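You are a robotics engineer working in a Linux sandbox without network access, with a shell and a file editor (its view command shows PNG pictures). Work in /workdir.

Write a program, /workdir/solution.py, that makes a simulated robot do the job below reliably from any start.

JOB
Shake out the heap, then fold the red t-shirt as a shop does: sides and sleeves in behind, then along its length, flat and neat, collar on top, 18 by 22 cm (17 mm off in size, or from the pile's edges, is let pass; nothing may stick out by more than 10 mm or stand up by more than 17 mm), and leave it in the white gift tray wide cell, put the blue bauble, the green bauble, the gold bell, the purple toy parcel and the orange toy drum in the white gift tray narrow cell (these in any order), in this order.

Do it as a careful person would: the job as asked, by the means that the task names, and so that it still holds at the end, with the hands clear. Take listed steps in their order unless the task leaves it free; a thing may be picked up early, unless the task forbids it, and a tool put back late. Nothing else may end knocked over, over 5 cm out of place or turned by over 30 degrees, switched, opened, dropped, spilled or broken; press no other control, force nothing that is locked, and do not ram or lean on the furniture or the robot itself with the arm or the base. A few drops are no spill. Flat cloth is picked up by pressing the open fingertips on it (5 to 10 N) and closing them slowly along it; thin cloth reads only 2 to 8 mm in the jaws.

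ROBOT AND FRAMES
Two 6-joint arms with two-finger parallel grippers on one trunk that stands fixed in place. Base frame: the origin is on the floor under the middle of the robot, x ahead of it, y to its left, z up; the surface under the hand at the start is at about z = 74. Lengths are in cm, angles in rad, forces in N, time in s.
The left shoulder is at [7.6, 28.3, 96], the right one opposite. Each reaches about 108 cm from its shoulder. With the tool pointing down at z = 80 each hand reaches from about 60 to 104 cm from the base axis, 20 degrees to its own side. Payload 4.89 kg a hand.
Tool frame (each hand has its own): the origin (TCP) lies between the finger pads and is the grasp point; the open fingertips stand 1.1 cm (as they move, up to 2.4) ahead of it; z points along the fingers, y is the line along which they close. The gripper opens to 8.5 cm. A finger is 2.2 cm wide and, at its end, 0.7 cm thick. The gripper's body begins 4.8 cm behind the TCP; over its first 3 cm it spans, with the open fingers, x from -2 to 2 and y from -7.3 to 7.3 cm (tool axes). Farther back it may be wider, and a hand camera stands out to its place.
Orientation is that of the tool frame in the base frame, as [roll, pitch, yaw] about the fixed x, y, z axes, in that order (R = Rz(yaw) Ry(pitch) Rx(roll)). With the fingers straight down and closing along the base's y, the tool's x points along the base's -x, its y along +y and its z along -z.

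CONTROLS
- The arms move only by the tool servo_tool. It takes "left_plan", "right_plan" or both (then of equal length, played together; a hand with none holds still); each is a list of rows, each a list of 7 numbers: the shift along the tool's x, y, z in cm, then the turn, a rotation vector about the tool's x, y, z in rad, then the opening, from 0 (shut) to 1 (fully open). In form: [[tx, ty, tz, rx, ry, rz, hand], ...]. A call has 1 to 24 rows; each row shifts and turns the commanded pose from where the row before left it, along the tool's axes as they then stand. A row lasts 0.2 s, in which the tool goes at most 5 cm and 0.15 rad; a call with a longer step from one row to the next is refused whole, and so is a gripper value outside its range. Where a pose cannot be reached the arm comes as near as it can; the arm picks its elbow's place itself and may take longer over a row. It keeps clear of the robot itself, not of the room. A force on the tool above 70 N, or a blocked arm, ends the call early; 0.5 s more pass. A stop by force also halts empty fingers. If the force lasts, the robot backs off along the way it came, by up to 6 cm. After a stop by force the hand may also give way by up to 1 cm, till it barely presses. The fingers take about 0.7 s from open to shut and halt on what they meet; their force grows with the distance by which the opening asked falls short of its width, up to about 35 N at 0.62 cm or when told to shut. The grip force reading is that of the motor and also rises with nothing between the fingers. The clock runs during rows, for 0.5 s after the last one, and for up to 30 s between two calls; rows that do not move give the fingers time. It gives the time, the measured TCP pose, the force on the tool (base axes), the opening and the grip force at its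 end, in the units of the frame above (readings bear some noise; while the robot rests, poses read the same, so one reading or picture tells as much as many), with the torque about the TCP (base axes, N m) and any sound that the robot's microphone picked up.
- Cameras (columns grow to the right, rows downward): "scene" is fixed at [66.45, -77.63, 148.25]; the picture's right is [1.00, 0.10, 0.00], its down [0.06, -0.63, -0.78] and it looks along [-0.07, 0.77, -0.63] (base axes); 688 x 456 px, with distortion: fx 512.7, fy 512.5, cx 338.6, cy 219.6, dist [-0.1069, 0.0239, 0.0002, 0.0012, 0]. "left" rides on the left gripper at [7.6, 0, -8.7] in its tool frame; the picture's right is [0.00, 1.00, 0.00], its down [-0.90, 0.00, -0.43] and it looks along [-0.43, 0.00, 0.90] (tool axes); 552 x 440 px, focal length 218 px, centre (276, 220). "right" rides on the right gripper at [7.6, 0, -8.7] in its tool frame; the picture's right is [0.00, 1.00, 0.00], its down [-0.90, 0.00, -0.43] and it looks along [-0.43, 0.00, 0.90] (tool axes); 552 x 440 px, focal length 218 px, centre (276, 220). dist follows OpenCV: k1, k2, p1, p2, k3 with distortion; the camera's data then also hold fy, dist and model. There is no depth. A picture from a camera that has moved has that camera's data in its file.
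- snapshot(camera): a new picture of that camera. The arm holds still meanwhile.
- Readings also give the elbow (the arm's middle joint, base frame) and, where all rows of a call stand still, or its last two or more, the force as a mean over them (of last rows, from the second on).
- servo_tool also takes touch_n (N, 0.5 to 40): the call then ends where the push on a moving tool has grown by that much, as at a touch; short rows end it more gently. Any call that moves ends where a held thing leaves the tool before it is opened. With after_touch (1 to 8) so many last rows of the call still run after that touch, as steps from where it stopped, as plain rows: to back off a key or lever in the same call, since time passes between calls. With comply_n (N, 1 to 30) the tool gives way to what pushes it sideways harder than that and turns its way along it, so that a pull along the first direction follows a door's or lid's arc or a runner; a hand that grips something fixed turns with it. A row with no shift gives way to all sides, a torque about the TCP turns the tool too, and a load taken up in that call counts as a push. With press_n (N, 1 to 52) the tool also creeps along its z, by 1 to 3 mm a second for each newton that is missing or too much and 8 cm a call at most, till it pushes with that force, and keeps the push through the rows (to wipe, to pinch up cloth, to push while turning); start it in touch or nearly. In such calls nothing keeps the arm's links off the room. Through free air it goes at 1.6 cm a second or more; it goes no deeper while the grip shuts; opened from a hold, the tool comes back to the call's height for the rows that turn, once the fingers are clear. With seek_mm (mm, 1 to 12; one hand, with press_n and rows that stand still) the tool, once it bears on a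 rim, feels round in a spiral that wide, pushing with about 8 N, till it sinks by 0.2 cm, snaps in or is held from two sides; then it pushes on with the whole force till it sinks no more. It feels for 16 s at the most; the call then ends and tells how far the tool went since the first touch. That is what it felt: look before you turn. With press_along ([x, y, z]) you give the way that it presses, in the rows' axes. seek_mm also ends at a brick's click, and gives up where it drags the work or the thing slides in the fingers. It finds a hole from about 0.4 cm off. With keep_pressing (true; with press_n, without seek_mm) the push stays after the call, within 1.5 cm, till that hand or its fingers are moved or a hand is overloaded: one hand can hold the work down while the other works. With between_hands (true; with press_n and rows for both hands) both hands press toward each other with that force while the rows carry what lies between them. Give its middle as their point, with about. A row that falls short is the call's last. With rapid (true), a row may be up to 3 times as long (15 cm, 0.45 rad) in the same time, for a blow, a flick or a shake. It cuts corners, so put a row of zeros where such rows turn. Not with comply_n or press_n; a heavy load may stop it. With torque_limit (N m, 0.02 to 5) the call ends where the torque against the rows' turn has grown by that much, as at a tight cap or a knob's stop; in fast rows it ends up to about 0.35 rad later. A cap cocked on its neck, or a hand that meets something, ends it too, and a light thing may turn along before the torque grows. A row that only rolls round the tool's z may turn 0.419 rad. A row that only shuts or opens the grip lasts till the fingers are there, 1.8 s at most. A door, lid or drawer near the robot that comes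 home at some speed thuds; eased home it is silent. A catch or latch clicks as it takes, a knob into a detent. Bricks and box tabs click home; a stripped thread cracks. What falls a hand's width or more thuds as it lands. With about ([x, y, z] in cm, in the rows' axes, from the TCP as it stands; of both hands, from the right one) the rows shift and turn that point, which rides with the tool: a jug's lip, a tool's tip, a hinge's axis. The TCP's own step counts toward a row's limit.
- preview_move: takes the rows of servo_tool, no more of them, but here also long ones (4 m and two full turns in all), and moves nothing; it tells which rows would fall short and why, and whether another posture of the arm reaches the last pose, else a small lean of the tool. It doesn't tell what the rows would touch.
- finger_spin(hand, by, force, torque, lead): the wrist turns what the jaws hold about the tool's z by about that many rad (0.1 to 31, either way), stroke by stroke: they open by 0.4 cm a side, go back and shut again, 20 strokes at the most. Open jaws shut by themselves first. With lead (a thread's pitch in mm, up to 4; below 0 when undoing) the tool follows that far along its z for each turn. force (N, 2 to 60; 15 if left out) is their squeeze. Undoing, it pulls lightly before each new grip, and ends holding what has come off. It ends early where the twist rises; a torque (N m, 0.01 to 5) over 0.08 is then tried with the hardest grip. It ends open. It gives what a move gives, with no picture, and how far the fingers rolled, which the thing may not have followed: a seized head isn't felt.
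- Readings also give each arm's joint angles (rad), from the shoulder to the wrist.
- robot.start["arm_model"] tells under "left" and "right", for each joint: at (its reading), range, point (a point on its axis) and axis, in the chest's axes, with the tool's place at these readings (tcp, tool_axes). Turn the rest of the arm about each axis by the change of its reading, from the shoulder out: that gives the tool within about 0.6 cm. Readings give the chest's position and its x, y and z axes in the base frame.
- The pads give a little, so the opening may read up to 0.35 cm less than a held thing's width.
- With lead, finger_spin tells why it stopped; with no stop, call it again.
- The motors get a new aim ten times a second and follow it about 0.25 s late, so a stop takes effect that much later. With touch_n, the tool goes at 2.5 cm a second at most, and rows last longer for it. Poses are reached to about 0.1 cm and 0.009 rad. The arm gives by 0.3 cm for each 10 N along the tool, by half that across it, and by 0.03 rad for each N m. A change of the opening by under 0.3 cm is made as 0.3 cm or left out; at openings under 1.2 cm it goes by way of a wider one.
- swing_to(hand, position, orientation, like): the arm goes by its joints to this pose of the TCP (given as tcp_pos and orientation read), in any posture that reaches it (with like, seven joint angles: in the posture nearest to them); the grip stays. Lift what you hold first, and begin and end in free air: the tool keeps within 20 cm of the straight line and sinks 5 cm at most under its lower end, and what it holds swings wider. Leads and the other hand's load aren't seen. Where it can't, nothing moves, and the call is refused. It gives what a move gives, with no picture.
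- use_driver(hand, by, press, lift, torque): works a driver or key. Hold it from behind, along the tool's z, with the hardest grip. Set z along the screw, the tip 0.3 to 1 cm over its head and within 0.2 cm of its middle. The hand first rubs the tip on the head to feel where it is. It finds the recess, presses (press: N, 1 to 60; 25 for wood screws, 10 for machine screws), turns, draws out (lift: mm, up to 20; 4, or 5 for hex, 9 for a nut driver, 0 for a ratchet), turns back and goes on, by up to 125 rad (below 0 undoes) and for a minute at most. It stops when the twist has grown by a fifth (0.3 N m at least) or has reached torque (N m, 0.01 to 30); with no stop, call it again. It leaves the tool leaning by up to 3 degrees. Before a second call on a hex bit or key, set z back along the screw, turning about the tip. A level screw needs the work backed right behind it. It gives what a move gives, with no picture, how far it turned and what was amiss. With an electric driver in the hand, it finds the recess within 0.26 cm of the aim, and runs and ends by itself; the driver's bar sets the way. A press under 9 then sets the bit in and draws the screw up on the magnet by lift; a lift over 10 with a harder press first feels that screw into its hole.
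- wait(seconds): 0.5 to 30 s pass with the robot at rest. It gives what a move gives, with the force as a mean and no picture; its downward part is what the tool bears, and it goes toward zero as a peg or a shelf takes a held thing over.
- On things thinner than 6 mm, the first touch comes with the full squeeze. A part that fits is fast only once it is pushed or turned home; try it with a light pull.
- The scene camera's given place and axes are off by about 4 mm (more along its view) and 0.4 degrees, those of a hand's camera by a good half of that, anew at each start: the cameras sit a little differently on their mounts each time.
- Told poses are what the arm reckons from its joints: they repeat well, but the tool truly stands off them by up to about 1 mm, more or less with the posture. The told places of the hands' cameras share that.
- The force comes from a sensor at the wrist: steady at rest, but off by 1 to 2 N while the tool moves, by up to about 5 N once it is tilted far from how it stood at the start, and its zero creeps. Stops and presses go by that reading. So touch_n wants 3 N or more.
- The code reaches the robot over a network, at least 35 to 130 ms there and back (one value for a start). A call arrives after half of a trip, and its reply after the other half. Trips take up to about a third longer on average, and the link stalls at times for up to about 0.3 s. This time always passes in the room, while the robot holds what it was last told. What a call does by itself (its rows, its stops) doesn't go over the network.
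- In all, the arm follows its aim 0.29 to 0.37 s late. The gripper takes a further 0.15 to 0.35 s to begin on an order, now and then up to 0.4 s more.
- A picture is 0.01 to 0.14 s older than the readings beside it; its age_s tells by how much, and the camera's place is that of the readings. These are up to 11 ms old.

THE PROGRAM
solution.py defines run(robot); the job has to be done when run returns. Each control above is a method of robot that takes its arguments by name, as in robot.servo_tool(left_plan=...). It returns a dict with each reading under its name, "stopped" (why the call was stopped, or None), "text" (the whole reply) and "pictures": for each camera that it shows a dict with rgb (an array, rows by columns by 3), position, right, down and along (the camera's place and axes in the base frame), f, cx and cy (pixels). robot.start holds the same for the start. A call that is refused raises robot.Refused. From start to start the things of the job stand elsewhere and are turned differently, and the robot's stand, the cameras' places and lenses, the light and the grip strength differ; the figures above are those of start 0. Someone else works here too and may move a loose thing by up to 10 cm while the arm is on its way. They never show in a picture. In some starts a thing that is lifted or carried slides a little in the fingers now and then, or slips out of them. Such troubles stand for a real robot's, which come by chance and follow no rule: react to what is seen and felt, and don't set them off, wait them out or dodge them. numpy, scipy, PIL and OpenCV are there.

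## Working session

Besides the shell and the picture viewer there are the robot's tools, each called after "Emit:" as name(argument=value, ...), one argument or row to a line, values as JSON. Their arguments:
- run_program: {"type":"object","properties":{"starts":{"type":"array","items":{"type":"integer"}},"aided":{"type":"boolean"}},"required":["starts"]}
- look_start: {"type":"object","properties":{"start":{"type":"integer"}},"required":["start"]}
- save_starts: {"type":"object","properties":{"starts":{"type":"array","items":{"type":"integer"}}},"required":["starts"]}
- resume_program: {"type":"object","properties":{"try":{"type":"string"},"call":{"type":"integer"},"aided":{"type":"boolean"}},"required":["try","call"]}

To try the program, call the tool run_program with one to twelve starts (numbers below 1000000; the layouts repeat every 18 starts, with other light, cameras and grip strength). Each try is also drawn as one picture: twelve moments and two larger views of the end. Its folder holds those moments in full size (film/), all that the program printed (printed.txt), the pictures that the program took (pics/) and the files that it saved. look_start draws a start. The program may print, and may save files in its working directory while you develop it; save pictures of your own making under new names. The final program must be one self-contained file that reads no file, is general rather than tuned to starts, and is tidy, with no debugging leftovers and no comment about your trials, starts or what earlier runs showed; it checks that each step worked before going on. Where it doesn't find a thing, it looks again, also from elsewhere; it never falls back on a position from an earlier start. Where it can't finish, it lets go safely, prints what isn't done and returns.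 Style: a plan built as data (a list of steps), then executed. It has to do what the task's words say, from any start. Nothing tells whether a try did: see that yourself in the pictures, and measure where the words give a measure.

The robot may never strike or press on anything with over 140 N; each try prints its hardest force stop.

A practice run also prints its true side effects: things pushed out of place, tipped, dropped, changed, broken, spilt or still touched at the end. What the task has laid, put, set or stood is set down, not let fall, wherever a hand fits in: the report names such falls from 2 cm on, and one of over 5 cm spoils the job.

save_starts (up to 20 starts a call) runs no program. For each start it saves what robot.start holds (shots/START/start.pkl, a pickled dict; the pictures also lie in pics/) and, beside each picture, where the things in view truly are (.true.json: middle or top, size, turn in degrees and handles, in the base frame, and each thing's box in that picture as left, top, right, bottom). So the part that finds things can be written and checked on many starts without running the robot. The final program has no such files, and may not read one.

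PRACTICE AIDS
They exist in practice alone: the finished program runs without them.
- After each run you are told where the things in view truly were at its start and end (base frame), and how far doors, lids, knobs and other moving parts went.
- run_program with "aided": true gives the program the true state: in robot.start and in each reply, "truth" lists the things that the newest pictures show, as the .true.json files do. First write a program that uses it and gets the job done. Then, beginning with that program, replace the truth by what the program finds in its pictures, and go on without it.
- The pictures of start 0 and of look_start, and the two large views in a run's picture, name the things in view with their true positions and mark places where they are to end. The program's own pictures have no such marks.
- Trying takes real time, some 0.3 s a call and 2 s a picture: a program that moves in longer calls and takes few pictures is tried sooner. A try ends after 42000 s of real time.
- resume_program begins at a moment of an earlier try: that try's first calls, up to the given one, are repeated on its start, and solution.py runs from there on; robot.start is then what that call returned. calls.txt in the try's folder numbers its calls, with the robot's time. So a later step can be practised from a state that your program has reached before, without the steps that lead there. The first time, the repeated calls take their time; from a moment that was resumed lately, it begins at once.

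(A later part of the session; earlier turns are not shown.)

```bash
cd /workdir; cat src/a_arms.py; cat src/z_main.py
```

```text
"""Spread and fold the red t-shirt, lay it in the gift tray's wide cell, and fill the narrow cell.

Lengths are in cm, angles in rad, forces in N; places are in the base frame.
"""
from collections import Counter, namedtuple
from contextlib import suppress
from itertools import combinations, product

import cv2
import numpy as np
from scipy import ndimage, optimize
from scipy.spatial.transform import Rotation
import time  #D
T0 = time.time()  #D
def log(*a):  #D
    with open("log.txt", "a") as f:  #D
        print(*[np.round(v, 2).tolist() if isinstance(v, (np.ndarray, float, np.floating)) else v for v in a], file=f)  #D

HANDS = ("left", "right")
TABLE = 74.0
JAW = 8.5                   # widest opening
FINGERTIP = 2.4             # how far the shut fingertips stand ahead of the TCP
EMPTY = 0.08                # shut jaws that read less than this hold nothing
ARM_BASE = {"left": np.array([6.0, 42.0, 96.0]), "right": np.array([6.0, -42.0, 96.0])}
ARM_SPAN = 80.0             # usable length of upper arm plus forearm
AHEAD, LEFT = np.array([1.0, 0.0]), np.array([0.0, 1.0])


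class Trouble(Exception):
    """A step did not work; the message says what was seen or felt."""


class Untidy(Trouble):
    """A step was carried out, but its result is not as neat as it should be."""


# ------------------------------------------------------------------ geometry

def unit(v):
    return np.asarray(v, float) / max(np.linalg.norm(v), 1e-9)


def normal(v):
    return np.array([-v[1], v[0]])


def heading(angle):
    return np.array([np.cos(angle), np.sin(angle)])


def bearing(v):
    return float(np.arctan2(v[1], v[0]))


def turn(vector):
    return Rotation.from_rotvec(vector).as_matrix()


def fingers_down(yaw=0.0, pitch=0.0):
    """Tool orientation. At yaw 0 the jaws close along y and the camera is on the robot's side;
    a positive pitch swings the fingertips away from the camera."""
    return turn([0, 0, yaw]) @ np.diag([-1.0, 1.0, -1.0]) @ turn([0, -pitch, 0])


def fingertip(axes):
    """From the TCP to the lowest edge of the fingertips."""
    return FINGERTIP * axes[..., 2] - 1.1 * np.clip(axes[..., 2, :1] / 0.3, -1, 1) * axes[..., 0]


def tcp_over(spot, height, axes):
    """The TCP that brings the fingertips `height` above `spot` on the table."""
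    return np.array([spot[0], spot[1], TABLE + height]) - fingertip(axes)


def strain(hand, spot, height, choices):
    """For each orientation: by how much it would overstretch the arm, cramp it, or dip the hand's body."""
    fingers = choices[..., 2]
    wrist = tcp_over(spot, height, choices) - 24.2 * fingers
    distance = {h: np.linalg.norm((wrist - ARM_BASE[h])[:, :2], axis=1) for h in HANDS}
    wrist = wrist - ARM_BASE[hand]
    offset = np.sign(ARM_BASE[hand][1]) * np.arcsin(np.minimum(1, 13.4 / distance[hand]))
    plane = np.arctan2(wrist[:, 1], wrist[:, 0]) + offset
    out = np.stack([np.cos(plane), np.sin(plane), 0 * plane], 1)
    back = np.cross(fingers, np.cross((0, 0, 1), out))
    joint = wrist - 10.0 * back / np.maximum(np.linalg.norm(back, axis=1, keepdims=True), 1e-6)
    faults = [np.hypot((joint * out).sum(1), joint[:, 2]) - ARM_SPAN,
              30 * (np.arccos(-fingers[:, 2].clip(-1, 1)) - min(1.3, 0.62 + 0.07 * height)),
              *((32 if h == hand else 38) - distance[h] for h in HANDS)]
    return np.maximum(faults, 0).sum(0)


LEANS = np.mgrid[-43:44, -43:44].reshape(2, -1).T * 0.03
LEAN_TURNS = turn(LEANS @ np.array([[0, -1, 0], [1, 0, 0]]))


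def within_reach(hand, spot, height, axes, hinge=(0, 0)):
    """The pose over `spot`, leaning no more than the arm needs (about `hinge` if that will do)."""
    choices = LEAN_TURNS @ axes
    best = choices[np.argmin(strain(hand, spot, height, choices) + (LEANS ** 2).sum(1) + 2 * (LEANS @ hinge) ** 2)]
    return tcp_over(spot, height, best), best


def square_on(hand, spot, yaw, pitch):
    """The yaw and pitch nearest to these with which the arm can set both fingertips down on `spot`."""
    changes = np.mgrid[-10:11, -16:17].reshape(2, -1).T * 0.05
    choices = np.array([fingers_down(*angles) for angles in changes + (yaw, pitch)])
    return changes[np.argmin(strain(hand, spot, 3.0, choices) + changes ** 2 @ (2, 1))] + (yaw, pitch)


# ------------------------------------------------------------------ the arms

class Arms:
    """Moves the hands along waypoints (tcp, axes, opening); what is left out or None stays as it is."""

    def __init__(self, robot):
        self.robot = robot
        self.reading = robot.start
        self.asked = {h: min(JAW, self.opening(h)) for h in HANDS}
        self.holding = set()

    def tcp(self, hand):
        return np.array(self.reading[hand + "_tcp_pos"], float)

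    def axes(self, hand):
        return Rotation.from_euler("xyz", self.reading[hand + "_orientation"]).as_matrix()

    def spot(self, hand):
        return (self.tcp(hand) + fingertip(self.axes(hand)))[:2]

    def height(self, hand):
        return (self.tcp(hand) + fingertip(self.axes(hand)))[2] - TABLE

    def opening(self, hand):
        return self.reading[hand + "_opening"]

    def picture(self, camera):
        return self.robot.snapshot(camera=camera)["pictures"][camera]

    def say(self, tag):  #D
        r = self.reading  #D
        log("  ", tag, "t=%.0f/%.0f" % (r["clock"], time.time() - T0), *["%s%s F%s o=%.2f g=%.0f" % (h[0], np.round(r[h + "_tcp_pos"], 1).tolist(), np.round(r[h + "_contact_force"]).astype(int).tolist(), r[h + "_opening"], r[h + "_grip_force"]) for h in HANDS])  #D
    def truth(self, name="red t-shirt"):  #D
        for t in self.robot.snapshot(camera="scene").get("truth", []) or []:  #D
            if t["name"] == name:  #D
                log("     TRUE", t["own_corners"], "neck", t["neck"], "top", t["top_z"], "open", t["lies_open"], "corners", t["corners"], "c", t["centre"])  #D

    @staticmethod
    def plans(rows):
        return {h + "_plan": [[*map(float, row[:6]), float(np.clip(row[6] / JAW, 0, 1))] for row in rows[h]]
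                for h in rows}

    def send(self, rows, **options):
        """One call of the servo; raises Trouble when something held is lost."""
        try:
            self.reading = self.robot.servo_tool(**self.plans(rows), **options)
        except self.robot.Refused as refusal:
            raise Trouble(f"a move was refused: {refusal}") from None
        self.asked.update({h: rows[h][-1][6] for h in rows})
        if self.reading["stopped"] and "as much as was asked" not in self.reading["stopped"]: log("   STOP", self.reading["stopped"][:120])  #D
        lost = [h for h in self.holding if self.opening(h) < EMPTY]
        self.holding -= set(lost)
        if lost:
            self.say("lost")  #D
            raise Trouble(f"the {lost[0]} hand lost what it held")

    def track(self, ways, step, swing):
        """Cuts the hands' waypoints into equally many poses, each one row from the one before."""
        poses = {h: [(self.tcp(h), self.axes(h), self.asked[h])] for h in ways}
        for goals in zip(*ways.values()):
            legs = {}
            for h, goal in zip(ways, goals):
                here = poses[h][-1]
                there = [old if new is None else new for old, new in zip(here, (*goal, None, None))]
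                legs[h] = (here, np.asarray(there[0], float) - here[0],
                           Rotation.from_matrix(here[1].T @ there[1]).as_rotvec(), there[2] - here[2])
            count = max(max(np.linalg.norm(shift) / step, np.linalg.norm(twist) / swing, 1)
                        for _, shift, twist, _ in legs.values())
            for share in np.linspace(0, 1, int(np.ceil(count)) + 1)[1:]:
                for h, (here, shift, twist, widen) in legs.items():
                    poses[h].append((here[0] + shift * share, here[1] @ turn(twist * share), here[2] + widen * share))
        return poses

    @staticmethod
    def rows(poses):
        return [[*(a[1].T @ (b[0] - a[0])), *Rotation.from_matrix(a[1].T @ b[1]).as_rotvec(), b[2]]
                for a, b in zip(poses, poses[1:])]

    def reaches(self, ways):
        """Whether the arms can follow these waypoints; nothing moves."""
        rows = {h: self.rows(poses) for h, poses in self.track(ways, np.inf, np.inf).items()}
        try:
            answer = self.robot.preview_move(**self.plans(rows))["text"]
        except self.robot.Refused:
            log("   PREVIEW refused")  #D
            return False
        if "fall short" in answer: log("   PREVIEW", answer[:260].replace("\n", " | "))  #D
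        return "fall short" not in answer

    def move(self, ways, step=4.6, swing=0.135, again=0, **options):
        """Runs the waypoints of one or both hands together. With touch_n it tells whether it touched.
        Where the arms are in each other's way, they head for the last waypoint anew, `again` times at most."""
        poses = self.track(ways, step, swing)
        last = len(next(iter(poses.values()))) - 1
        for first in range(0, last, 24):
            end = min(first + 24, last)
            self.send({h: self.rows(poses[h][first:end + 1]) for h in poses}, **options)
            if "touch_n" in options and self.reading["stopped"]:
                return True
            for h in poses:
                miss = np.linalg.norm(self.tcp(h) - poses[h][end][0])
                if miss > 1.5:
                    self.say("SHORT"); log("     want", *[poses[k][end][0] for k in poses], [l[:200] for l in self.reading["text"].split("\n") if "reach" in l or "block" in l])  #D
                    if again and not self.reading["stopped"]:
                        return self.move({h: poses[h][-1:] for h in poses}, step, swing, again - 1, **options)
                    reason = self.reading["stopped"] or "out of reach"
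                    raise Trouble(f"the {h} hand stopped {miss:.0f} cm short ({reason})")
        return False

    def set_jaws(self, openings, **options):
        self.holding -= {h for h, width in openings.items() if width > self.opening(h)}
        self.send({h: [[0] * 6 + [width]] for h, width in openings.items()}, **options)


# ------------------------------------------------------------------ the plan

# After a failure the plan goes on from the step named in `back_to`; that may happen `retries` times.
# Nothing follows a `vital` step that has failed for good.
Step = namedtuple("Step", "name action arguments back_to retries vital", defaults=(True,))
PATIENCE = 1300.0           # after so many seconds an untidy result is kept rather than undone,
TIME_LIMIT = 2000.0         # and after so many nothing is tried again


def make_plan(work, folder, packer):
    shake_out, look_round = "shake out the heap", "find the trinkets"
    return [
        Step("find the mat", work.find_mat, (), "find the mat", 1),
        Step(shake_out, folder.shake_out, (), shake_out, 12),
        Step("spread the shirt", folder.spread, (), shake_out, 12),
        Step("fold the left side in", folder.fold_side, ("left",), shake_out, 12),
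        Step("fold the right side in", folder.fold_side, ("right",), shake_out, 12),
        Step("fold it into the wide cell", folder.fold_into_tray, (), shake_out, 12),
        Step(look_round, packer.look_round, (TRINKETS,), look_round, 1, vital=False),
        *(Step("pack the " + name, packer.pack, (name,), "pack the " + name, 5, vital=False) for name in TRINKETS),
        Step("see all five in the narrow cell", packer.check_all, (), look_round, 4),
    ]


def run(robot):
    work = Workplace(robot)
    folder, packer = Folder(work), Packer(work)
    plan = make_plan(work, folder, packer)
    plan = DEVPLAN(plan, work, folder, packer)  #D
    names, done, retried, index = [step.name for step in plan], set(), Counter(), 0
    while index < len(plan):
        step, index = plan[index], index + 1
        try:
            step.action(*step.arguments)
            done.add(step.name)
            print(f"{work.reading['clock']:4.0f} s  Done: {step.name}.")
        except (Trouble, robot.Refused, ValueError, IndexError, cv2.error) as trouble:
            print(f"{work.reading['clock']:4.0f} s  Could not {step.name}: {trouble}.")
            log("TROUBLE t=%.0f" % work.reading["clock"], step.name, trouble)  #D
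            if not isinstance(trouble, Trouble): import traceback; log(traceback.format_exc())  #D
            done.discard(step.name)
            for worker in (packer, folder):
                with suppress(Trouble):
                    worker.let_go()
            untidy = isinstance(trouble, Untidy)
            if work.reading["clock"] > DEV_CLOCK[not step.back_to.startswith("shake")]: retried[step.back_to] = 99  #D
            if untidy and DEV_PASS: continue  #D
            if retried[step.back_to] < step.retries and work.reading["clock"] < (PATIENCE if untidy else TIME_LIMIT):
                retried[step.back_to] += 1
                index = names.index(step.back_to)
                done -= set(names[index:])
            elif step.vital and not untidy:
                break
    with suppress(Trouble):
        work.move({h: [work.raised(h), within_reach(h, work.spot(h), 25, work.axes(h))] for h in HANDS})
    undone = [name for name in names if name not in done]
    print(f"Not done: {', '.join(undone)}." if undone else "All steps are done.")
    log("END t=%.0f" % work.reading["clock"], undone)  #D
```

```bash
cd /workdir; sed -n 1,420p src/c_cloth.py
```

```text
# ------------------------------------------------------------------ the workplace

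class Workplace(Arms):
    """The arms at the table: knows where the mat and the tray are, and how to get a view."""

    def __init__(self, robot):
        super().__init__(robot)
        self.mat = self.tray = None

    def raised(self, hand):
        """The hand's pose, lifted clear of the things on the table."""
        return within_reach(hand, self.spot(hand), max(self.height(hand), 9.0), self.axes(hand))

    def go(self, poses):
        """Takes empty hands to these poses, opening them on the way."""
        ways = {h: [self.raised(h), (*pose, JAW)] for h, pose in poses.items()
                if np.linalg.norm(self.tcp(h) - pose[0]) > 0.5 or not np.allclose(self.axes(h), pose[1], atol=0.03)}
        if ways:
            self.move(ways)

    def rest_pose(self, hand):
        if hand == "left":
            return (*(self.mat.centre + (6, 47)), 104), fingers_down(0, -0.3)
        return (*(self.mat.centre + (-2, -6)), 106), fingers_down()

    def parked(self):
        """A pose of the left hand that leaves the tray to the right one."""
        return (58, self.tray.centre[1] + 42, 112), fingers_down()

    def view_from(self, hand, tcp, axes):
        """Takes a picture from this pose, with the other hand at rest unless it holds something."""
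        self.go({h: (tcp, axes) if h == hand else self.rest_pose(h) for h in HANDS if h not in self.holding})
        return self.picture(hand)

    def find_mat(self):
        """Looks over the right half of the table, and again from over the mat if it was not all in view."""
        spots = [np.array(spot, float) for spot in ((62, -30), (55, -10), (55, -50), (55, 10))]
        for _ in range(6):
            spot = spots.pop(0)
            self.go({"right": ((*spot, 122), fingers_down(0, -0.2)),
                     "left": ((58, spot[1] + 50, 112), fingers_down(0, -0.2))})
            try:
                self.mat = Mat(Chart(self.picture("right"), spot, (45, 60), height=0))
            except Trouble:
                spots.append(spot)
                continue
            log("mat", self.mat.near, self.mat.far, self.mat.right, self.mat.left, self.mat.whole)  #D
            if self.mat.whole or np.linalg.norm(self.mat.centre + (6, 0) - spot) < 4:
                return
            spots.insert(0, self.mat.centre + (6, 0))
        raise Trouble("the green mat was not found")

    def find_tray(self):
        """Looks for the tray to the left of the mat; returns the picture that shows it."""
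        tcp, axes = self.rest_pose("left")
        for shift in ((0, 0, 0), (0, 0, 12), (10, 10, 8), (-6, 14, 8), (4, -10, 8)):
            picture = self.view_from("left", np.add(tcp, shift), axes)
            try:
                self.tray = Tray(picture, np.add(tcp, shift)[:2] - (5, 0))
                log("tray", self.tray.pose, self.tray.score, self.tray.shown)  #D
                return picture
            except Trouble:
                continue
        raise Trouble("the gift tray was not found")

    def see_shirt(self):
        """The shirt as it lies on the mat."""
        middle = np.array([self.mat.near + 24, self.mat.centre[1]])
        for shift in ((7, 0), (10, 12), (4, -12)):
            picture = self.view_from("right", (*(middle + shift), 117), fingers_down(0, -0.22))
            self.truth()  #D
            try:
                return Shirt(Chart(picture, middle, (34, 42)), self.mat)
            except Trouble:
                continue
        raise Trouble("the shirt is not on the mat")

    def see_pile(self):
        """The shirt as it lies in the tray."""
        picture = self.find_tray()
        self.truth()  #D
        return Shirt(Chart(picture, self.tray.wide, (24, 24), height=1.8), self.tray)


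# ------------------------------------------------------------------ the shirt

# Where to pinch, the line along which the fingers close, the way to shift if they close empty, the turn about the
# vertical after lifting, and the (spot, height) path that must be in reach afterwards.
Grip = namedtuple("Grip", "spot closing inward twist path", defaults=(0.0, ()))

# Held by two corners: how far the shirt hangs down, and how far apart the hands may go.
HOLDS = {"diagonal": (31, 49.0), "sleeves": (31, 45.5), "hem": (40, 30.2)}
PILE_WIDTH, PILE_LENGTH = 18.0, 22.0
SIZE_LIMIT, JUT_LIMIT, BULGE_LIMIT = 1.7, 1.0, 1.7
STRIP_WIDTHS = np.array([17.3, 17.5])   # between the fold lines, at shoulders and hem; the last fold widens the strip
STRETCH = 2.0               # keeps the line of a side fold from sagging between the hands
DRAG = 5.5                  # the first side fold draws the shirt along by so much, which pulls its sleeve straight
TOP_HALF = {-1: 20.3, 1: 20.8}          # from the collar to where the strip is picked up, by the way its hem points
INSET = 3.2                 # from the strip's edges to the hands
SPLAY = 0.26                # the hands lean apart, so that the side folds stay shut while the strip hangs
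COLLAR_CREEP = 1.15         # how much farther from the star the collar lies once the strip has hung
# A side fold as (inward from the fold line, height): up until the flap hangs, then out so that it trails.
SHOULDER_PATH = [(3, 5), (8, 12), (13.5, 19.7), (18, 19.7), (17.7, 15), (13.7, 11.8), (10, 8.7), (5.5, 5.2), (2.5, 3)]
HEM_PATH = [(2, 4), (6, 9), (11, 14.5), (14, 15), (13.7, 11), (11.5, 8.5), (10, 6.5), (5.5, 5.2), (2.5, 3)]
# The last fold as (from the cell's middle toward the fold, height): both halves touch down, then trail.
TRAY_PATH = [(-9, 28), (-9, 22.5), (-12, 22.2), (-11.5, 20.5), (-8, 17.8), (0, 11.5), (7, 5.5), (8.6, 2.0)]


class Folder:
    """The steps that concern the shirt. Each checks its result and raises Trouble if that is not right."""

    def __init__(self, work):
        self.work = work
        self.grasp = {}             # the hands at work on the cloth, and the orientation each tries to keep
        self.drape = None           # the shirt as it was last laid down, until it is picked up again
        self.trail = np.zeros(2)    # the direction in which its loose end lay then
        self.lay = None             # its edges, once it lies flat
        self.splay = SPLAY          # goes up after a pile that came out too wide, and down after a narrow one

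    # ---- handling cloth

    @staticmethod
    def stance(hand, grip, pitch):
        """The hand's orientation for the pinch and for carrying, with its camera turned from the other hand."""
        usual = (-0.4 if hand == "left" else 0.4) - grip.twist / 2
        yaw, lean = square_on(hand, grip.spot, usual + (bearing(grip.closing) - usual) % np.pi - np.pi / 2, pitch)
        return fingers_down(yaw, lean), fingers_down(yaw + grip.twist, pitch)

    def choose(self, options, pitch):
        """The first of the options (hand -> Grip) that the arms can reach, and their stances for it."""
        for grips in options:
            stances = {h: self.stance(h, grip, pitch) for h, grip in grips.items()}
            ways = {h: [self.work.raised(h)] + [(tcp_over(grips[h].spot, height, axes), axes) for height in (8, 0.3)]
                    for h, (axes, _) in stances.items()}
            onward = self.along({h: grip.path for h, grip in grips.items()}, {h: stances[h][1] for h in grips})
            if self.work.reaches({h: ways[h] + onward[h] for h in grips}):
                return grips, stances
        raise Trouble("the cloth is out of reach")

    def pinch(self, options, width=2.5, force=6.0, pitch=0.0):
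        """Presses the open fingertips on the cloth and closes them; returns the option that was taken."""
        grips, stances = self.choose(options, pitch)
        work, hover = self.work, 13 if len(grips) == 1 else 8
        self.grasp.update({h: stances[h][1] for h in grips})
        self.drape = None
        for attempt in range(3):
            poses = {h: (grip.spot + 0.8 * attempt * grip.inward, stances[h][0])
                     for h, grip in grips.items() if h not in work.holding}
            work.move({h: [work.raised(h), (tcp_over(spot, hover, axes), axes, width), (tcp_over(spot, 5.2, axes),)]
                       for h, (spot, axes) in poses.items()}, again=2)
            work.move({h: [(tcp_over(spot, -1.2, axes),)] for h, (spot, axes) in poses.items()}, step=0.5, touch_n=4)
            work.set_jaws({h: 0 for h in poses}, press_n=force + attempt)
            work.say("pinch")  #D
            work.holding |= {h for h in poses if work.opening(h) > EMPTY}
            if work.holding >= set(grips):
                return grips
        raise Trouble("the fingers closed without cloth")

    @staticmethod
    def along(paths, grasp, splay=0.0):
        """Poses for paths of (spot, height). The hands lean where their reach needs it. They lean apart by `splay`,
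        and by more where one works behind the other, so that the arms pass each other."""
        ways = {h: [] for h in paths}
        for points in zip(*paths.values()):
            hinge = unit(np.subtract(points[0][0], points[-1][0]))
            for h, (spot, height) in zip(paths, points):
                lean = max(splay, 0.6 * hinge[0] ** 2) * (-1 if h == "left" else 1) * min(1, height / 8)
                ways[h].append(within_reach(h, spot, height, turn([lean, 0, 0]) @ grasp[h], hinge))
        return ways

    def carry(self, paths, step=4.3, splay=0.0):
        """Takes the fingertips along paths of (spot, height)."""
        work = self.work
        points = {h: np.array([[*spot, height] for spot, height in [(work.spot(h), work.height(h)), *path]])
                  for h, path in paths.items()}
        counts = np.ceil(np.max([np.linalg.norm(np.diff(p, axis=0), axis=1) for p in points.values()], 0) / step + 1e-6)
        shares = np.concatenate([leg + np.arange(1, n + 1) / n for leg, n in enumerate(counts)])
        points = {h: np.array([np.interp(shares, np.arange(len(p)), c) for c in p.T]).T for h, p in points.items()}
        paths = {h: [(row[:2], row[2]) for row in p] for h, p in points.items()}
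        work.move(self.along(paths, self.grasp, splay), step=4.9)

    def carry_level(self, path, span, splay=0.0):
        """Carries with `span` from the right hand to the left; the path is that of their middle."""
        self.carry({h: [(spot + side * span / 2, height) for spot, height in path] for h, side in zip(HANDS, (1, -1))},
                   splay=splay)

    def span(self):
        return self.work.spot("left") - self.work.spot("right")

    def shake(self, stroke=7.0):
        work = self.work
        work.send({h: [[*(work.axes(h).T @ (0, 0, way * stroke)), 0, 0, 0, 0] for way in (-1, 1) * 3] + [[0] * 7]
                   for h in work.holding}, rapid=True)

    def tighten(self, most):
        """Moves the hands apart bit by bit until the cloth between them is just taut, or they are `most` apart."""
        work, pulls = self.work, []
        while True:
            pulls.append((work.reading["right_contact_force"][1] - work.reading["left_contact_force"][1]) / 2)
            gain = min(1.7, most - np.linalg.norm(self.span()))
            if gain < 0.3 or pulls[-1] > np.median(pulls[:3]) + 1.2:
                log("     pulls", np.array(pulls))  #D
                work.say("taut")  #D
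                return
            work.move({h: [(work.tcp(h) + (0, side * gain / 2, 0),)] for h, side in zip(HANDS, (1, -1))})

    def release(self, width=2.4):
        if self.grasp:
            self.work.set_jaws({h: width for h in self.grasp})
        self.grasp = {}

    def let_go(self):
        """Lowers onto the mat whatever cloth is still held, and opens the hands."""
        work = self.work
        for _ in range(2):
            if not (work.holding and self.grasp):
                break
            middle, goal = np.mean([work.spot(h) for h in self.grasp], 0), work.mat.centre + (0, 8)
            path = [(goal, 3)] if work.mat.covers(middle, 5.0) else [(middle, 48), (goal, 48), (goal, 3)]
            try:
                self.carry({h: [(spot + work.spot(h) - middle, height) for spot, height in path] for h in self.grasp})
                break
            except Trouble:
                continue
        self.release(3.0)

    # ---- shaking out and spreading

    def shake_out(self):
        """Shakes the shirt out until it lies with a single crease and both sleeves free."""
        for _ in range(4):
            self.hang_by_tips()
            if self.drape.match > 0.9 and self.corner_grips("sleeves"):
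                return
        raise Trouble("its sleeves do not come free")

    def hang_by_tips(self):
        """Hangs the shirt from one tip and shakes it, takes the end that hung lowest too, and lays it down."""
        work, mat = self.work, self.work.mat
        try:
            shirt, lift = work.see_shirt(), 14
            tips = self.drape.corners("sleeves") if self.drape and self.drape.match > 0.85 else []
        except Trouble:
            shirt, lift = work.see_pile(), 56
            tips = [(shirt.centre + 8 * self.trail, self.trail)]
            work.go({"left": work.parked()})
        tips += sorted(shirt.tips(), key=lambda tip: -tip[1] @ self.trail)
        self.pinch(({"right": grip} for grip in self.tip_grips(shirt, tips)), width=3.0)
        lane = mat.near + 18
        self.carry({"right": [(work.spot("right"), lift), ((lane, mat.centre[1] + 8), max(lift, 45)),
                              ((lane, mat.left - 8), 58)]})
        self.shake()
        work.truth()  #D
        self.carry({"right": [((lane, mat.left - 9), 52), ((lane, mat.right + 3), 9)]})
        picture = work.view_from("left", (lane, mat.left - 5, 104), fingers_down(-np.pi / 2, 0.2))
        shirt = Shirt(Chart(picture, (lane, mat.left - 16), (24, 24)), mat)
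        tip = shirt.points[np.argmax(np.linalg.norm(shirt.points - work.spot("right"), axis=1))]
        way = unit(tip - shirt.points[np.linalg.norm(shirt.points - tip, axis=1) < 5].mean(0))
        log("end", tip, way)  #D
        self.pinch(({"left": grip} for grip in self.tip_grips(shirt, [(tip, way), (tip, LEFT)])), width=3.0)
        self.lay_out(-1, *HOLDS["diagonal"])

    @staticmethod
    def tip_grips(shirt, tips):
        for tip, way in tips:
            try:
                yield Grip(shirt.purchase(tip, way, normal(way), 2.4), normal(way), -way)
            except Trouble:
                continue

    def corner_grips(self, kind):
        """The ways to share both hem corners or both sleeve tips between the hands; none if they do not lie free."""
        shirt, options = self.drape.shirt, []
        corners = sorted(self.drape.corners(kind), key=lambda corner: corner[0] @ (0.5, -1))
        for pair in (corners, corners[::-1]) if len(corners) == 2 else ():
            along = unit(pair[0][0] - pair[1][0])
            twist, grips = bearing(along[::-1]), {}
            with suppress(Trouble):
                for hand, (near, way) in zip(HANDS, pair):
                    closing = normal(along if kind == "hem" else way)
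                    grips[hand] = Grip(shirt.purchase(near, way, closing, 2.5) - 0.5 * way, closing, -way, twist)
                if abs(twist) < 2.2 and np.linalg.norm(grips["left"].spot - grips["right"].spot) > 18:
                    options.append(grips)
        return options

    def lay_out(self, trail, hang, most):
        """Stretches the shirt between both hands, shakes it, and draws it over the mat so that it trails flat."""
        work, mat = self.work, self.work.mat
        apart = min(np.linalg.norm(self.span()), most) - 1.5
        middle = np.array([mat.near + (12 if trail < 0 else 26), mat.centre[1]])
        self.carry({h: [(work.spot(h) + 0.08 * (middle - work.spot(h)), 12), (middle + side * apart / 2 * LEFT, 44)]
                    for h, side in zip(HANDS, (1, -1))})
        self.shake()
        self.tighten(most)
        apart, depth = np.linalg.norm(self.span()) - 0.2, hang + 4
        spare = np.clip((mat.far - mat.near - depth) / 2, -2.5, 3)
        low = np.clip(56 - depth / 2, mat.near + spare, max(mat.near + spare, mat.far - depth - 1))
        end = low + 2 if trail > 0 else low + depth - 3
        start = np.clip(end + trail * (hang + 2), mat.near + 0.5, mat.far - 1.5)
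        lane = min(mat.centre[1] + 3, mat.left - 5 - apart / 2)
        self.grasp = {h: turn([0, trail * 0.5 * (hang > 35), 0]) @ axes for h, axes in self.grasp.items()}
        self.carry_level([(np.array([x, lane]), height) for x, height in (
            (start, hang + 7), (start, hang + 3), (start - trail, hang + 0.5), (start - 4.5 * trail, hang - 2.3),
            (end + 3 * trail, 3.8), (end, 1.6))], apart * LEFT)
        work.say("laid")  #D
        self.release(2.6)
        self.trail = trail * AHEAD
        self.drape = Drape(work.see_shirt(), np.array([end - 1.5 * trail, lane]), self.trail)
        drape = self.drape  #D
        log("drape t=%.0f apart" % work.reading["clock"], apart, "trail", trail, "match", drape.match, drape.fit, "flat", drape.flat, "print", drape.shirt.print_area, {k: len(drape.corners(k)) for k in CORNERS})  #D
        DEBUG(drape)  #D

    def lies_ready(self):
        """Whether the shirt lies flat, straight and face up."""
        drape = self.drape
        if not (drape.flat and drape.match > 0.87 and drape.shirt.star is not None):
            return False
        self.lay = lay = Lay(drape.shirt, drape.place(np.array([0, LENGTH])) - drape.place(np.zeros(2))).straightened()
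        log("lay len", lay.length, "collar err", lay.collar_error, "widths", lay.width(0.55), lay.width(0.9), "down", lay.down, "neck off", lay.neck - (lay.side(1, 0.6) + lay.side(-1, 0.6)) / 2, "star v", lay.star - lay.collar)  #D
        return (abs(lay.down[0]) > 0.97 and lay.length > LENGTH - 1.5 and lay.collar_error < 0.45
                and min(map(lay.width, (0.55, 0.72, 0.9))) > BODY_WIDTH - 1.1)

    def spread(self):
        """Lays the shirt down by its sleeves, turning it over if need be, and then by its hem, until it lies ready."""
        hold, turned = "diagonal", False
        for _ in range(7):
            drape, hem_free = self.drape, bool(self.corner_grips("hem"))
            face_down = not turned and drape.shirt.print_area < 1.5 and drape.room(PRINT_FOOT) > 0
            smooth = hold != "hem" and drape.match > (0.86 if hold == "sleeves" else 0.945)
            hold, turned = "hem" if hem_free and smooth and not face_down else "sleeves", face_down and hem_free
            if drape.match < 0.84 or not self.corner_grips(hold):
                raise Trouble("no pair of corners lies free")
            log("round", hold, "turn" * bool(turned))  #D
            self.pinch(self.corner_grips(hold))
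            side = np.sign((self.work.spot("left") - drape.shirt.centre) @ normal(self.span()))
            self.lay_out(-side if turned else side, *HOLDS[hold])
            if self.lies_ready():
                return
        raise Trouble("the shirt will not lie flat")

    # ---- folding

    @staticmethod
    def fold_options(ends, out, drag):
        """Ways to share a side fold between the hands, best first; `drag` draws the shirt outward as well."""
        for before, scale in product(sorted({max(0.0, drag - DRAG), drag}), (1.0, 0.9)):
            grips = []
            for spot, path, inward in sorted(ends, key=lambda end: end[0][0]):
                path = [(0, 2.0), *(scale * np.array(path)), (0, 1.6), (0, 1.0)]
                pulls = np.interp(range(len(path)), (0, 2, 8, 11), (0, STRETCH / 2, STRETCH / 2, 0))
                drags = np.interp(range(len(path)), (4, 7), (before, drag))
                grips.append(Grip(spot, out, inward, path=[(spot + (dragged - d) * out - pull * inward, height)
                                                           for (d, height), pull, dragged in zip(path, pulls, drags)]))
            yield dict(zip(HANDS, grips))
            yield dict(zip(HANDS, grips[::-1]))

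    def fold_side(self, name):
        """Lifts the shirt along one fold line and lays it back so that the side and sleeve trail under it."""
        work, lay, first = self.work, self.lay, name == "left"
        side = np.sign(normal(lay.down)[1]) * (1 if first else -1)
        if first:
            shoulder, hem = np.array([lay.neck, lay.hem_middle()]) + side * STRIP_WIDTHS / 2
        else:
            shoulder, hem = np.array([lay.side(-side, 0), lay.side(-side, 1)]) + side * STRIP_WIDTHS
        ends = [(lay.place(shoulder, lay.top(shoulder) + 2.0), SHOULDER_PATH, lay.down),
                (lay.place(hem, lay.bottom(hem) - 2.2), HEM_PATH, -lay.down)]
        drag = max(DRAG, min(-16.0, work.mat.left - 8) - ends[0][0][1]) if first else 0.0
        grips = self.pinch(self.fold_options(ends, side * normal(lay.down), drag), width=3.0)
        log("     drag", drag, "before", (grips["left"].path[0][0] - grips["left"].spot)[1])  #D
        self.carry({h: [(spot + work.spot(h) - grip.spot, height) for spot, height in grip.path]
                    for h, grip in grips.items()}, step=3.5)
        self.release()
        self.lay = lay = Lay(work.see_shirt(), lay.down)
        edge, widths = lay.edge(side, 0.09, 0.96), [lay.width(share) for share in (0.1, 0.3, 0.5, 0.7, 0.9)]
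        crooked = np.ptp(edge - np.polyval(np.polyfit(range(len(edge)), edge, 1), range(len(edge))))
        off_centre = abs(side * (lay.side(side, 0.3) - lay.neck) - STRIP_WIDTHS[0] / 2)
        log("fold t=%.0f" % work.reading["clock"], name, "edge range", np.ptp(edge), crooked, "widths", *widths, "neck to edge", side * (lay.side(side, 0.3) - lay.neck), "len", lay.length, lay.collar_error, "star v", lay.star - lay.collar)  #D
        DEBUG(lay)  #D
        if crooked > 2.2 or off_centre > 1.7 or abs(lay.length - LENGTH - 1) > 2.2:
            raise Untidy("the fold is not straight")
        if not first and np.abs(np.subtract(widths, STRIP_WIDTHS.mean())).max() > 2.0:
            raise Untidy(f"the strip is {min(widths):.1f} to {max(widths):.1f} cm wide")

    def fold_into_tray(self):
        """Picks the strip up at half its length and draws it into the wide cell, the hem half underneath."""
        work, lay = self.work, self.lay
        work.find_tray()
        way, side = np.sign(lay.down[0]), np.sign(normal(lay.down)[1])
        twist = bearing(work.tray.along) - bearing(way * lay.down)
        spots = [lay.place(lay.side(s, 0.5) - s * INSET, lay.collar + TOP_HALF[way]) for s in (side, -side)]
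        self.pinch([{h: Grip(spot, lay.down, np.zeros(2), twist) for h, spot in zip(HANDS, spots)}],
                   width=7.0, force=8.0, pitch=0.45)
        apart, middle = np.linalg.norm(self.span()) + 0.3, work.spot("right") + self.span() / 2
        self.carry_level([(middle, 14), (middle, 31), (work.tray.wide - 9 * way * work.tray.along, 31)],
                         apart * normal(work.tray.along), self.splay)
        work.say("hung"); work.truth()  #D
        try:
            moved = Tray(work.picture("left"), work.tray.centre)
            log("tray again", moved.pose, moved.score, moved.shown)  #D
            if np.linalg.norm(moved.wide - work.tray.wide) > 1.2:
                work.tray = moved
        except Trouble:
            print("The cloth hides the tray; going by the look just before.")
        onward, across = way * work.tray.along, normal(work.tray.along)
        self.carry_level([(work.tray.wide + x * onward, height) for x, height in TRAY_PATH], apart * across, self.splay)
        work.say("laid")  #D
        self.release()
        self.pat([work.tray.wide + 9.5 * onward + y * across for y in (-6.5, 0, 6.5)])
        self.check_pile(onward)

    def pat(self, spots):
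        """Presses the fold down where it stood up between the fingers."""
        work, axes = self.work, fingers_down()
        work.move({h: [(work.tcp(h) + (0, 0, 8),)] for h in HANDS})
        work.go({"right": work.rest_pose("right")})
        for spot in spots:
            work.move({"left": [(tcp_over(work.spot("left"), 7, work.axes("left")),),
                                (tcp_over(spot, 7, axes), axes, 2.0), (tcp_over(spot, 5, axes),)]})
```

```bash
cd /workdir; sed -n 410,450p src/c_cloth.py; tail -14 runs/051_start17/calls.txt | cut -c1-260; cat src/d_trinkets.py
```

```text
        self.pat([work.tray.wide + 9.5 * onward + y * across for y in (-6.5, 0, 6.5)])
        self.check_pile(onward)

    def pat(self, spots):
        """Presses the fold down where it stood up between the fingers."""
        work, axes = self.work, fingers_down()
        work.move({h: [(work.tcp(h) + (0, 0, 8),)] for h in HANDS})
        work.go({"right": work.rest_pose("right")})
        for spot in spots:
            work.move({"left": [(tcp_over(work.spot("left"), 7, work.axes("left")),),
                                (tcp_over(spot, 7, axes), axes, 2.0), (tcp_over(spot, 5, axes),)]})
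            work.move({"left": [(tcp_over(spot, 0.3, axes),)]}, step=0.5, touch_n=6)
        work.move({"left": [(tcp_over(work.spot("left"), 9, axes),)]})

    def check_pile(self, down):
        """Measures the folded shirt in the tray."""
        work = self.work
        work.find_tray()
        pile = Pile([work.view_from("left", (*(work.tray.wide + (6, y)), z), fingers_down(0, -0.3))
                     for y, z in ((-4, 94), (4, 94), (0, 100))], work.tray, down)
        work.truth()  #D
        log("pile t=%.0f len" % work.reading["clock"], pile.length, "width", pile.width, "usual", pile.usual_width, "widths", *[pile.lay.width(share) for share in (0.15, 0.3, 0.5, 0.7, 0.85)], "height", pile.height, "bulge", pile.bulge, "juts", pile.juts, "star u", pile.lay.neck, "axis", pile.lay.down)  #D
        DEBUG(pile)  #D
        self.splay = np.clip(self.splay + 0.12 * ((pile.usual_width + pile.width) / 2 - PILE_WIDTH), 0.1, 0.36)
        hem_jut = pile.lay.star - pile.lay.first - (self.lay.star - self.lay.collar + COLLAR_CREEP)
        jut = max(pile.jut, hem_jut)
        print(f"The pile is {pile.usual_width:.1f} to {pile.width:.1f} cm wide, {pile.length:.1f} cm long and "
              f"{pile.height:.1f} cm high; its edges stick out by {pile.jut:.1f} cm, the hem by {hem_jut:.1f} cm, "
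              f"and it stands up by {pile.bulge:.1f} cm.")
        sizes = np.array([pile.usual_width, pile.width, pile.length])
        if abs(sizes - (PILE_WIDTH, PILE_WIDTH, PILE_LENGTH)).max() > SIZE_LIMIT:
            raise Untidy("the pile is off in size")
        if jut > JUT_LIMIT:
            raise Untidy("something sticks out of the pile")
        if pile.bulge > BULGE_LIMIT:
            raise Untidy("the pile is not flat")
71 154.5 s servo_tool
72 158.0 s servo_tool
73 161.2 s servo_tool
74 165.8 s servo_tool
75 165.9 s snapshot
76 166.1 s snapshot
77 170.1 s servo_tool
78 171.5 s servo_tool
79 172.7 s servo_tool
80 176.3 s servo_tool
81 180.0 s servo_tool
82 182.8 s servo_tool
83 184.2 s servo_tool
84 186.0 s servo_tool


# ------------------------------------------------------------------ the trinkets

# Places of the hand, from the tray's middle: over the narrow cell first, then along the card, then farther off.
LOOKOUTS = [(4, -10), (-6, 5), (-6, 17), (-18, -8), (-18, 10), (-6, -26), (12, 6), (18, -24)]
LIFT = 4.5                  # clears the tray's rim and the trinkets that are packed already


class Packer:
    """The steps that concern the trinkets; the right hand does them all."""

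    def __init__(self, work):
        self.work = work
        self.spots = {}             # where the trinkets lay at the last look round
        self.origin = None          # the TCP at which the one in the hand was picked up
        self.looks = Counter()      # how often each has been looked at closely,
        self.picks = Counter()      # and how often reached for

    @staticmethod
    def over(spot, height, axes):
        """The TCP that has the fingertips at `height` and the middle of the pads over `spot`."""
        return np.array([*(spot - 0.9 * axes[:2, 2]), tcp_over(spot, height, axes)[2]])

    def pitch_for(self, stations):
        """The least pitch with which the hand gets to all stations (spot, height, yaw)."""
        for pitch in (0, 0.15, 0.3, 0.45, -0.25):
            poses = [(spot, height, fingers_down(yaw, pitch)) for spot, height, yaw in stations]
            if self.work.reaches({"right": [(self.over(*pose), pose[2]) for pose in poses]}):
                return pitch
        raise Trouble("it is out of reach")

    def view(self, spot, height):
        axes = fingers_down(np.pi / 2, self.pitch_for([(spot, height, np.pi / 2)]))
        self.work.go({"right": (self.over(spot, height, axes), axes)})
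        return self.work.picture("right")

    def look_round(self, wanted):
        """Finds the tray and the trinkets afresh, looking from further places until all `wanted` are seen."""
        work, self.spots = self.work, {}
        work.go({"left": work.parked()})
        for shift in ((-2, -12), (-2, -2), (8, -16), (-10, -20)):
            with suppress(Trouble):
                work.tray = Tray(self.view(work.tray.centre + shift, 32), work.tray.centre)
                break
        else:
            raise Trouble("the gift tray is not in view")
        for shift in LOOKOUTS:
            with suppress(Trouble):
                picture = self.view(work.tray.centre + shift, 16)
                for name in set(TRINKETS) - set(self.spots):
                    with suppress(Trouble):
                        self.spots[name] = Sighting(picture, name, work.tray.centre + shift, (28, 19)).spot
            log("look t=%.0f" % work.reading["clock"], shift, "tray", work.tray.pose, work.tray.score, {n.split()[0]: np.round(s, 1).tolist() for n, s in sorted(self.spots.items())})  #D
            if set(wanted) <= set(self.spots):
                return
        raise Trouble("not in view: " + ", ".join(set(wanted) - set(self.spots)))

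    def packed(self, name):
        return name in self.spots and self.work.tray.holds(0, self.spots[name], 0.3)

    def sight(self, name):
        """From two close views: the trinket's spot, the height of what it stands on, and its turn."""
        shift = ((12, 2.6), (9, 8), (11, -2))[self.looks[name] % 3]
        self.looks[name] += 1
        aside = Sighting(self.view(self.spots[name] + shift, 10.5), name, self.spots[name], (9, 9))
        above = Sighting(self.view(aside.spot + (0, -1), 10.5), name, aside.spot, (9, 9))
        spot, ground = above.crossed(aside)
        if self.work.tray.holds(1, spot, 0.0) and ground > 1.6:     # on the shirt
            return spot, ground, above.yaw
        return above.spot, Tray.FLOOR, above.yaw

    def clearance(self, name, places):
        """How far places are from the other trinkets and the tray's walls."""
        tray = self.work.tray
        gaps = [np.linalg.norm(places[:, None] - tray.placed(tray.LINES, tray.pose), axis=-1).min(1)]
        gaps += [np.linalg.norm(places - spot, axis=1) - 1.8 for other, spot in self.spots.items() if other != name]
        return np.min(gaps, 0)

    def closing_line(self, name, spot, yaw):
        """The bearing along which to close: with room for the fingers, and square to the parcel's faces."""
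        along = bearing(self.work.tray.along)
        if "parcel" in name:
            angles = along + (yaw - along + np.pi / 4) % (np.pi / 2) - np.pi / 4 + np.array([0, -np.pi / 2])
        else:
            angles = along + np.arange(-2.0, 1.1, 0.2)
        reach = TRINKETS[name].width / 2 + 1.5
        room = [self.clearance(name, spot + reach * np.array([heading(a), -heading(a)])).min() for a in angles]
        liked = along - 0.9 * (self.picks[name] % 3)
        return angles[np.argmax(np.minimum(room, 1.2) - 0.4 * abs(angles - liked))]

    def free_slot(self, name):
        """The trinket's own place in the narrow cell, or the roomiest one if that is taken."""
        tray, slots = self.work.tray, np.linspace(-10.1, 10.1, 102)
        places = tray.narrow + slots[:, None] * tray.along
        gaps = [np.linalg.norm(places - spot, axis=1) for other, spot in self.spots.items() if other != name]
        return places[np.argmax(np.min([*gaps, np.full(len(slots), 4.6)], 0) - 0.1 * abs(slots - TRINKETS[name].slot))]

    def lower(self, by):
        """Lowers the hand until it or what it holds touches something; tells whether it did."""
        return self.work.move({"right": [(self.work.tcp("right") - (0, 0, by),)]}, step=0.4, touch_n=3.5)

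    def gripping(self):
        work = self.work
        return work.reading["right_grip_force"] > 3 or work.opening("right") > work.asked["right"] + 0.12

    def close_on(self, trinket):
        """Closes the fingers in small steps, no harder than need be; tells whether they hold the trinket alone."""
        work = self.work
        for less in np.arange(trinket.squeeze % 0.32, 1.2, 0.32):
            work.set_jaws({"right": trinket.width - less})
            work.say("gripped")  #D
            if work.opening("right") > trinket.width + 0.15:
                return False
            if less > trinket.squeeze - 0.1 and self.gripping():
                return True
        raise Trouble("the fingers did not close on it")

    def pick(self, name, spot, ground, axes):
        """Sets the open fingers round the trinket and grips it, keeping them off the shirt."""
        work, trinket = self.work, TRINKETS[name]
        spare = 0.7 if work.tray.holds(1, spot, 0.0) else 0.15
        self.picks[name] += 1
        work.move({"right": [(self.over(spot, ground + 7, axes), axes, trinket.width + 1.7),
                             (self.over(spot, ground + 4.6, axes),)]})
        if self.lower(4.6 - spare):
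            work.say("touched")  #D
            if work.height("right") > ground + spare + 1.1:
                work.move({"right": [(self.over(spot, ground + 7, axes),)]})
                raise Trouble("the fingers met something beside it")
            work.move({"right": [(work.tcp("right") + (0, 0, spare + 0.2),)]})
        for _ in range(3):
            self.origin = work.tcp("right")
            if self.close_on(trinket):
                return
            work.set_jaws({"right": trinket.width + 1.7})
            work.move({"right": [(work.tcp("right") + (0, 0, 0.5),)]})
        raise Trouble("something else lies between the fingers")

    def route(self, spot, slot):
        """The way from `spot` to `slot`; from before the tray it leads round the shirt, not over it."""
        tray = self.work.tray
        ahead = (spot - tray.centre) @ tray.along
        if ahead >= -tray.HALF:
            return [spot, slot]
        lane = min(ahead + 2.5, -tray.HALF - 3)
        return [spot + (lane - ahead) * tray.along, tray.narrow + lane * tray.along, slot]

    def carry(self, route, tcp, axes):
        """Lifts the trinket no higher than need be and takes it along `route` to over `tcp`."""
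        work = self.work
        z, lean = max(self.origin[2] + 2.0, tcp[2] + LIFT), tcp[:2] - route[-1]
        work.move({"right": [((*work.tcp("right")[:2], z),), ((*(route[0] + lean), z),),
                             *(((*(spot + lean), z), axes) for spot in route[1:])]}, step=3.0)
        work.say("carried")  #D

    def set_down(self, tcp):
        """Lowers the trinket till it touches; returns by how much the hand stayed above `tcp`."""
        self.lower(self.work.tcp("right")[2] - tcp[2] + 0.6)
        self.work.say("set")  #D
        return self.work.tcp("right")[2] - tcp[2]

    def open_and_rise(self):
        work, self.origin = self.work, None
        work.set_jaws({"right": work.opening("right") + 0.9})
        work.move({"right": [(work.tcp("right") + (0, 0, 3),)]}, step=1.5)
        work.move({"right": [((*work.tcp("right")[:2], TABLE + 13),)]})

    def pack(self, name):
        """Sets one trinket down in the narrow cell and sees that it is there."""
        work = self.work
        if name not in self.spots:
            self.look_round([name])
        if not self.packed(name):
            spot, ground, turned = self.sight(name)
            slot = self.free_slot(name)
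            yaws = np.array([self.closing_line(name, spot, turned), bearing(work.tray.along)]) + np.pi / 2
            route = self.route(spot, slot)
            pitch = self.pitch_for([(spot, 8, yaws[0]), (spot, 0, yaws[0]),
                                    *((place, 5, yaws[1]) for place in route[1:]), (slot, 0, yaws[1])])
            log("pick", name, spot, ground, "yaw %.0f" % np.degrees(turned), "closing", yaws[0], "pitch", pitch, "slot", slot)  #D
            self.pick(name, spot, ground, fingers_down(yaws[0], pitch))
            axes = fingers_down(yaws[1], pitch)
            goal = self.over(slot, work.height("right") - ground + Tray.FLOOR, axes)
            self.carry(route, goal, axes)
            if not self.gripping():
                raise Trouble("it slipped out of the fingers")
            if self.set_down(goal) > 1.6:
                raise Trouble("it met something above the cell's floor")
            self.open_and_rise()
            self.look_round([name])
        if not self.packed(name):
            raise Trouble("it does not lie in the narrow cell")

    def check_all(self):
        self.look_round(TRINKETS)
        astray = [name for name in TRINKETS if not self.packed(name)]
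        if astray:
            raise Trouble("not in the narrow cell: " + ", ".join(astray))

    def let_go(self):
        """Takes a trinket that is still held back to where it was picked up."""
        self.spots = {}
        if self.origin is not None:
            if self.gripping():
                with suppress(Trouble):
                    self.carry([self.origin[:2]], self.origin, self.work.axes("right"))
                    self.set_down(self.origin)
            self.open_and_rise()
```

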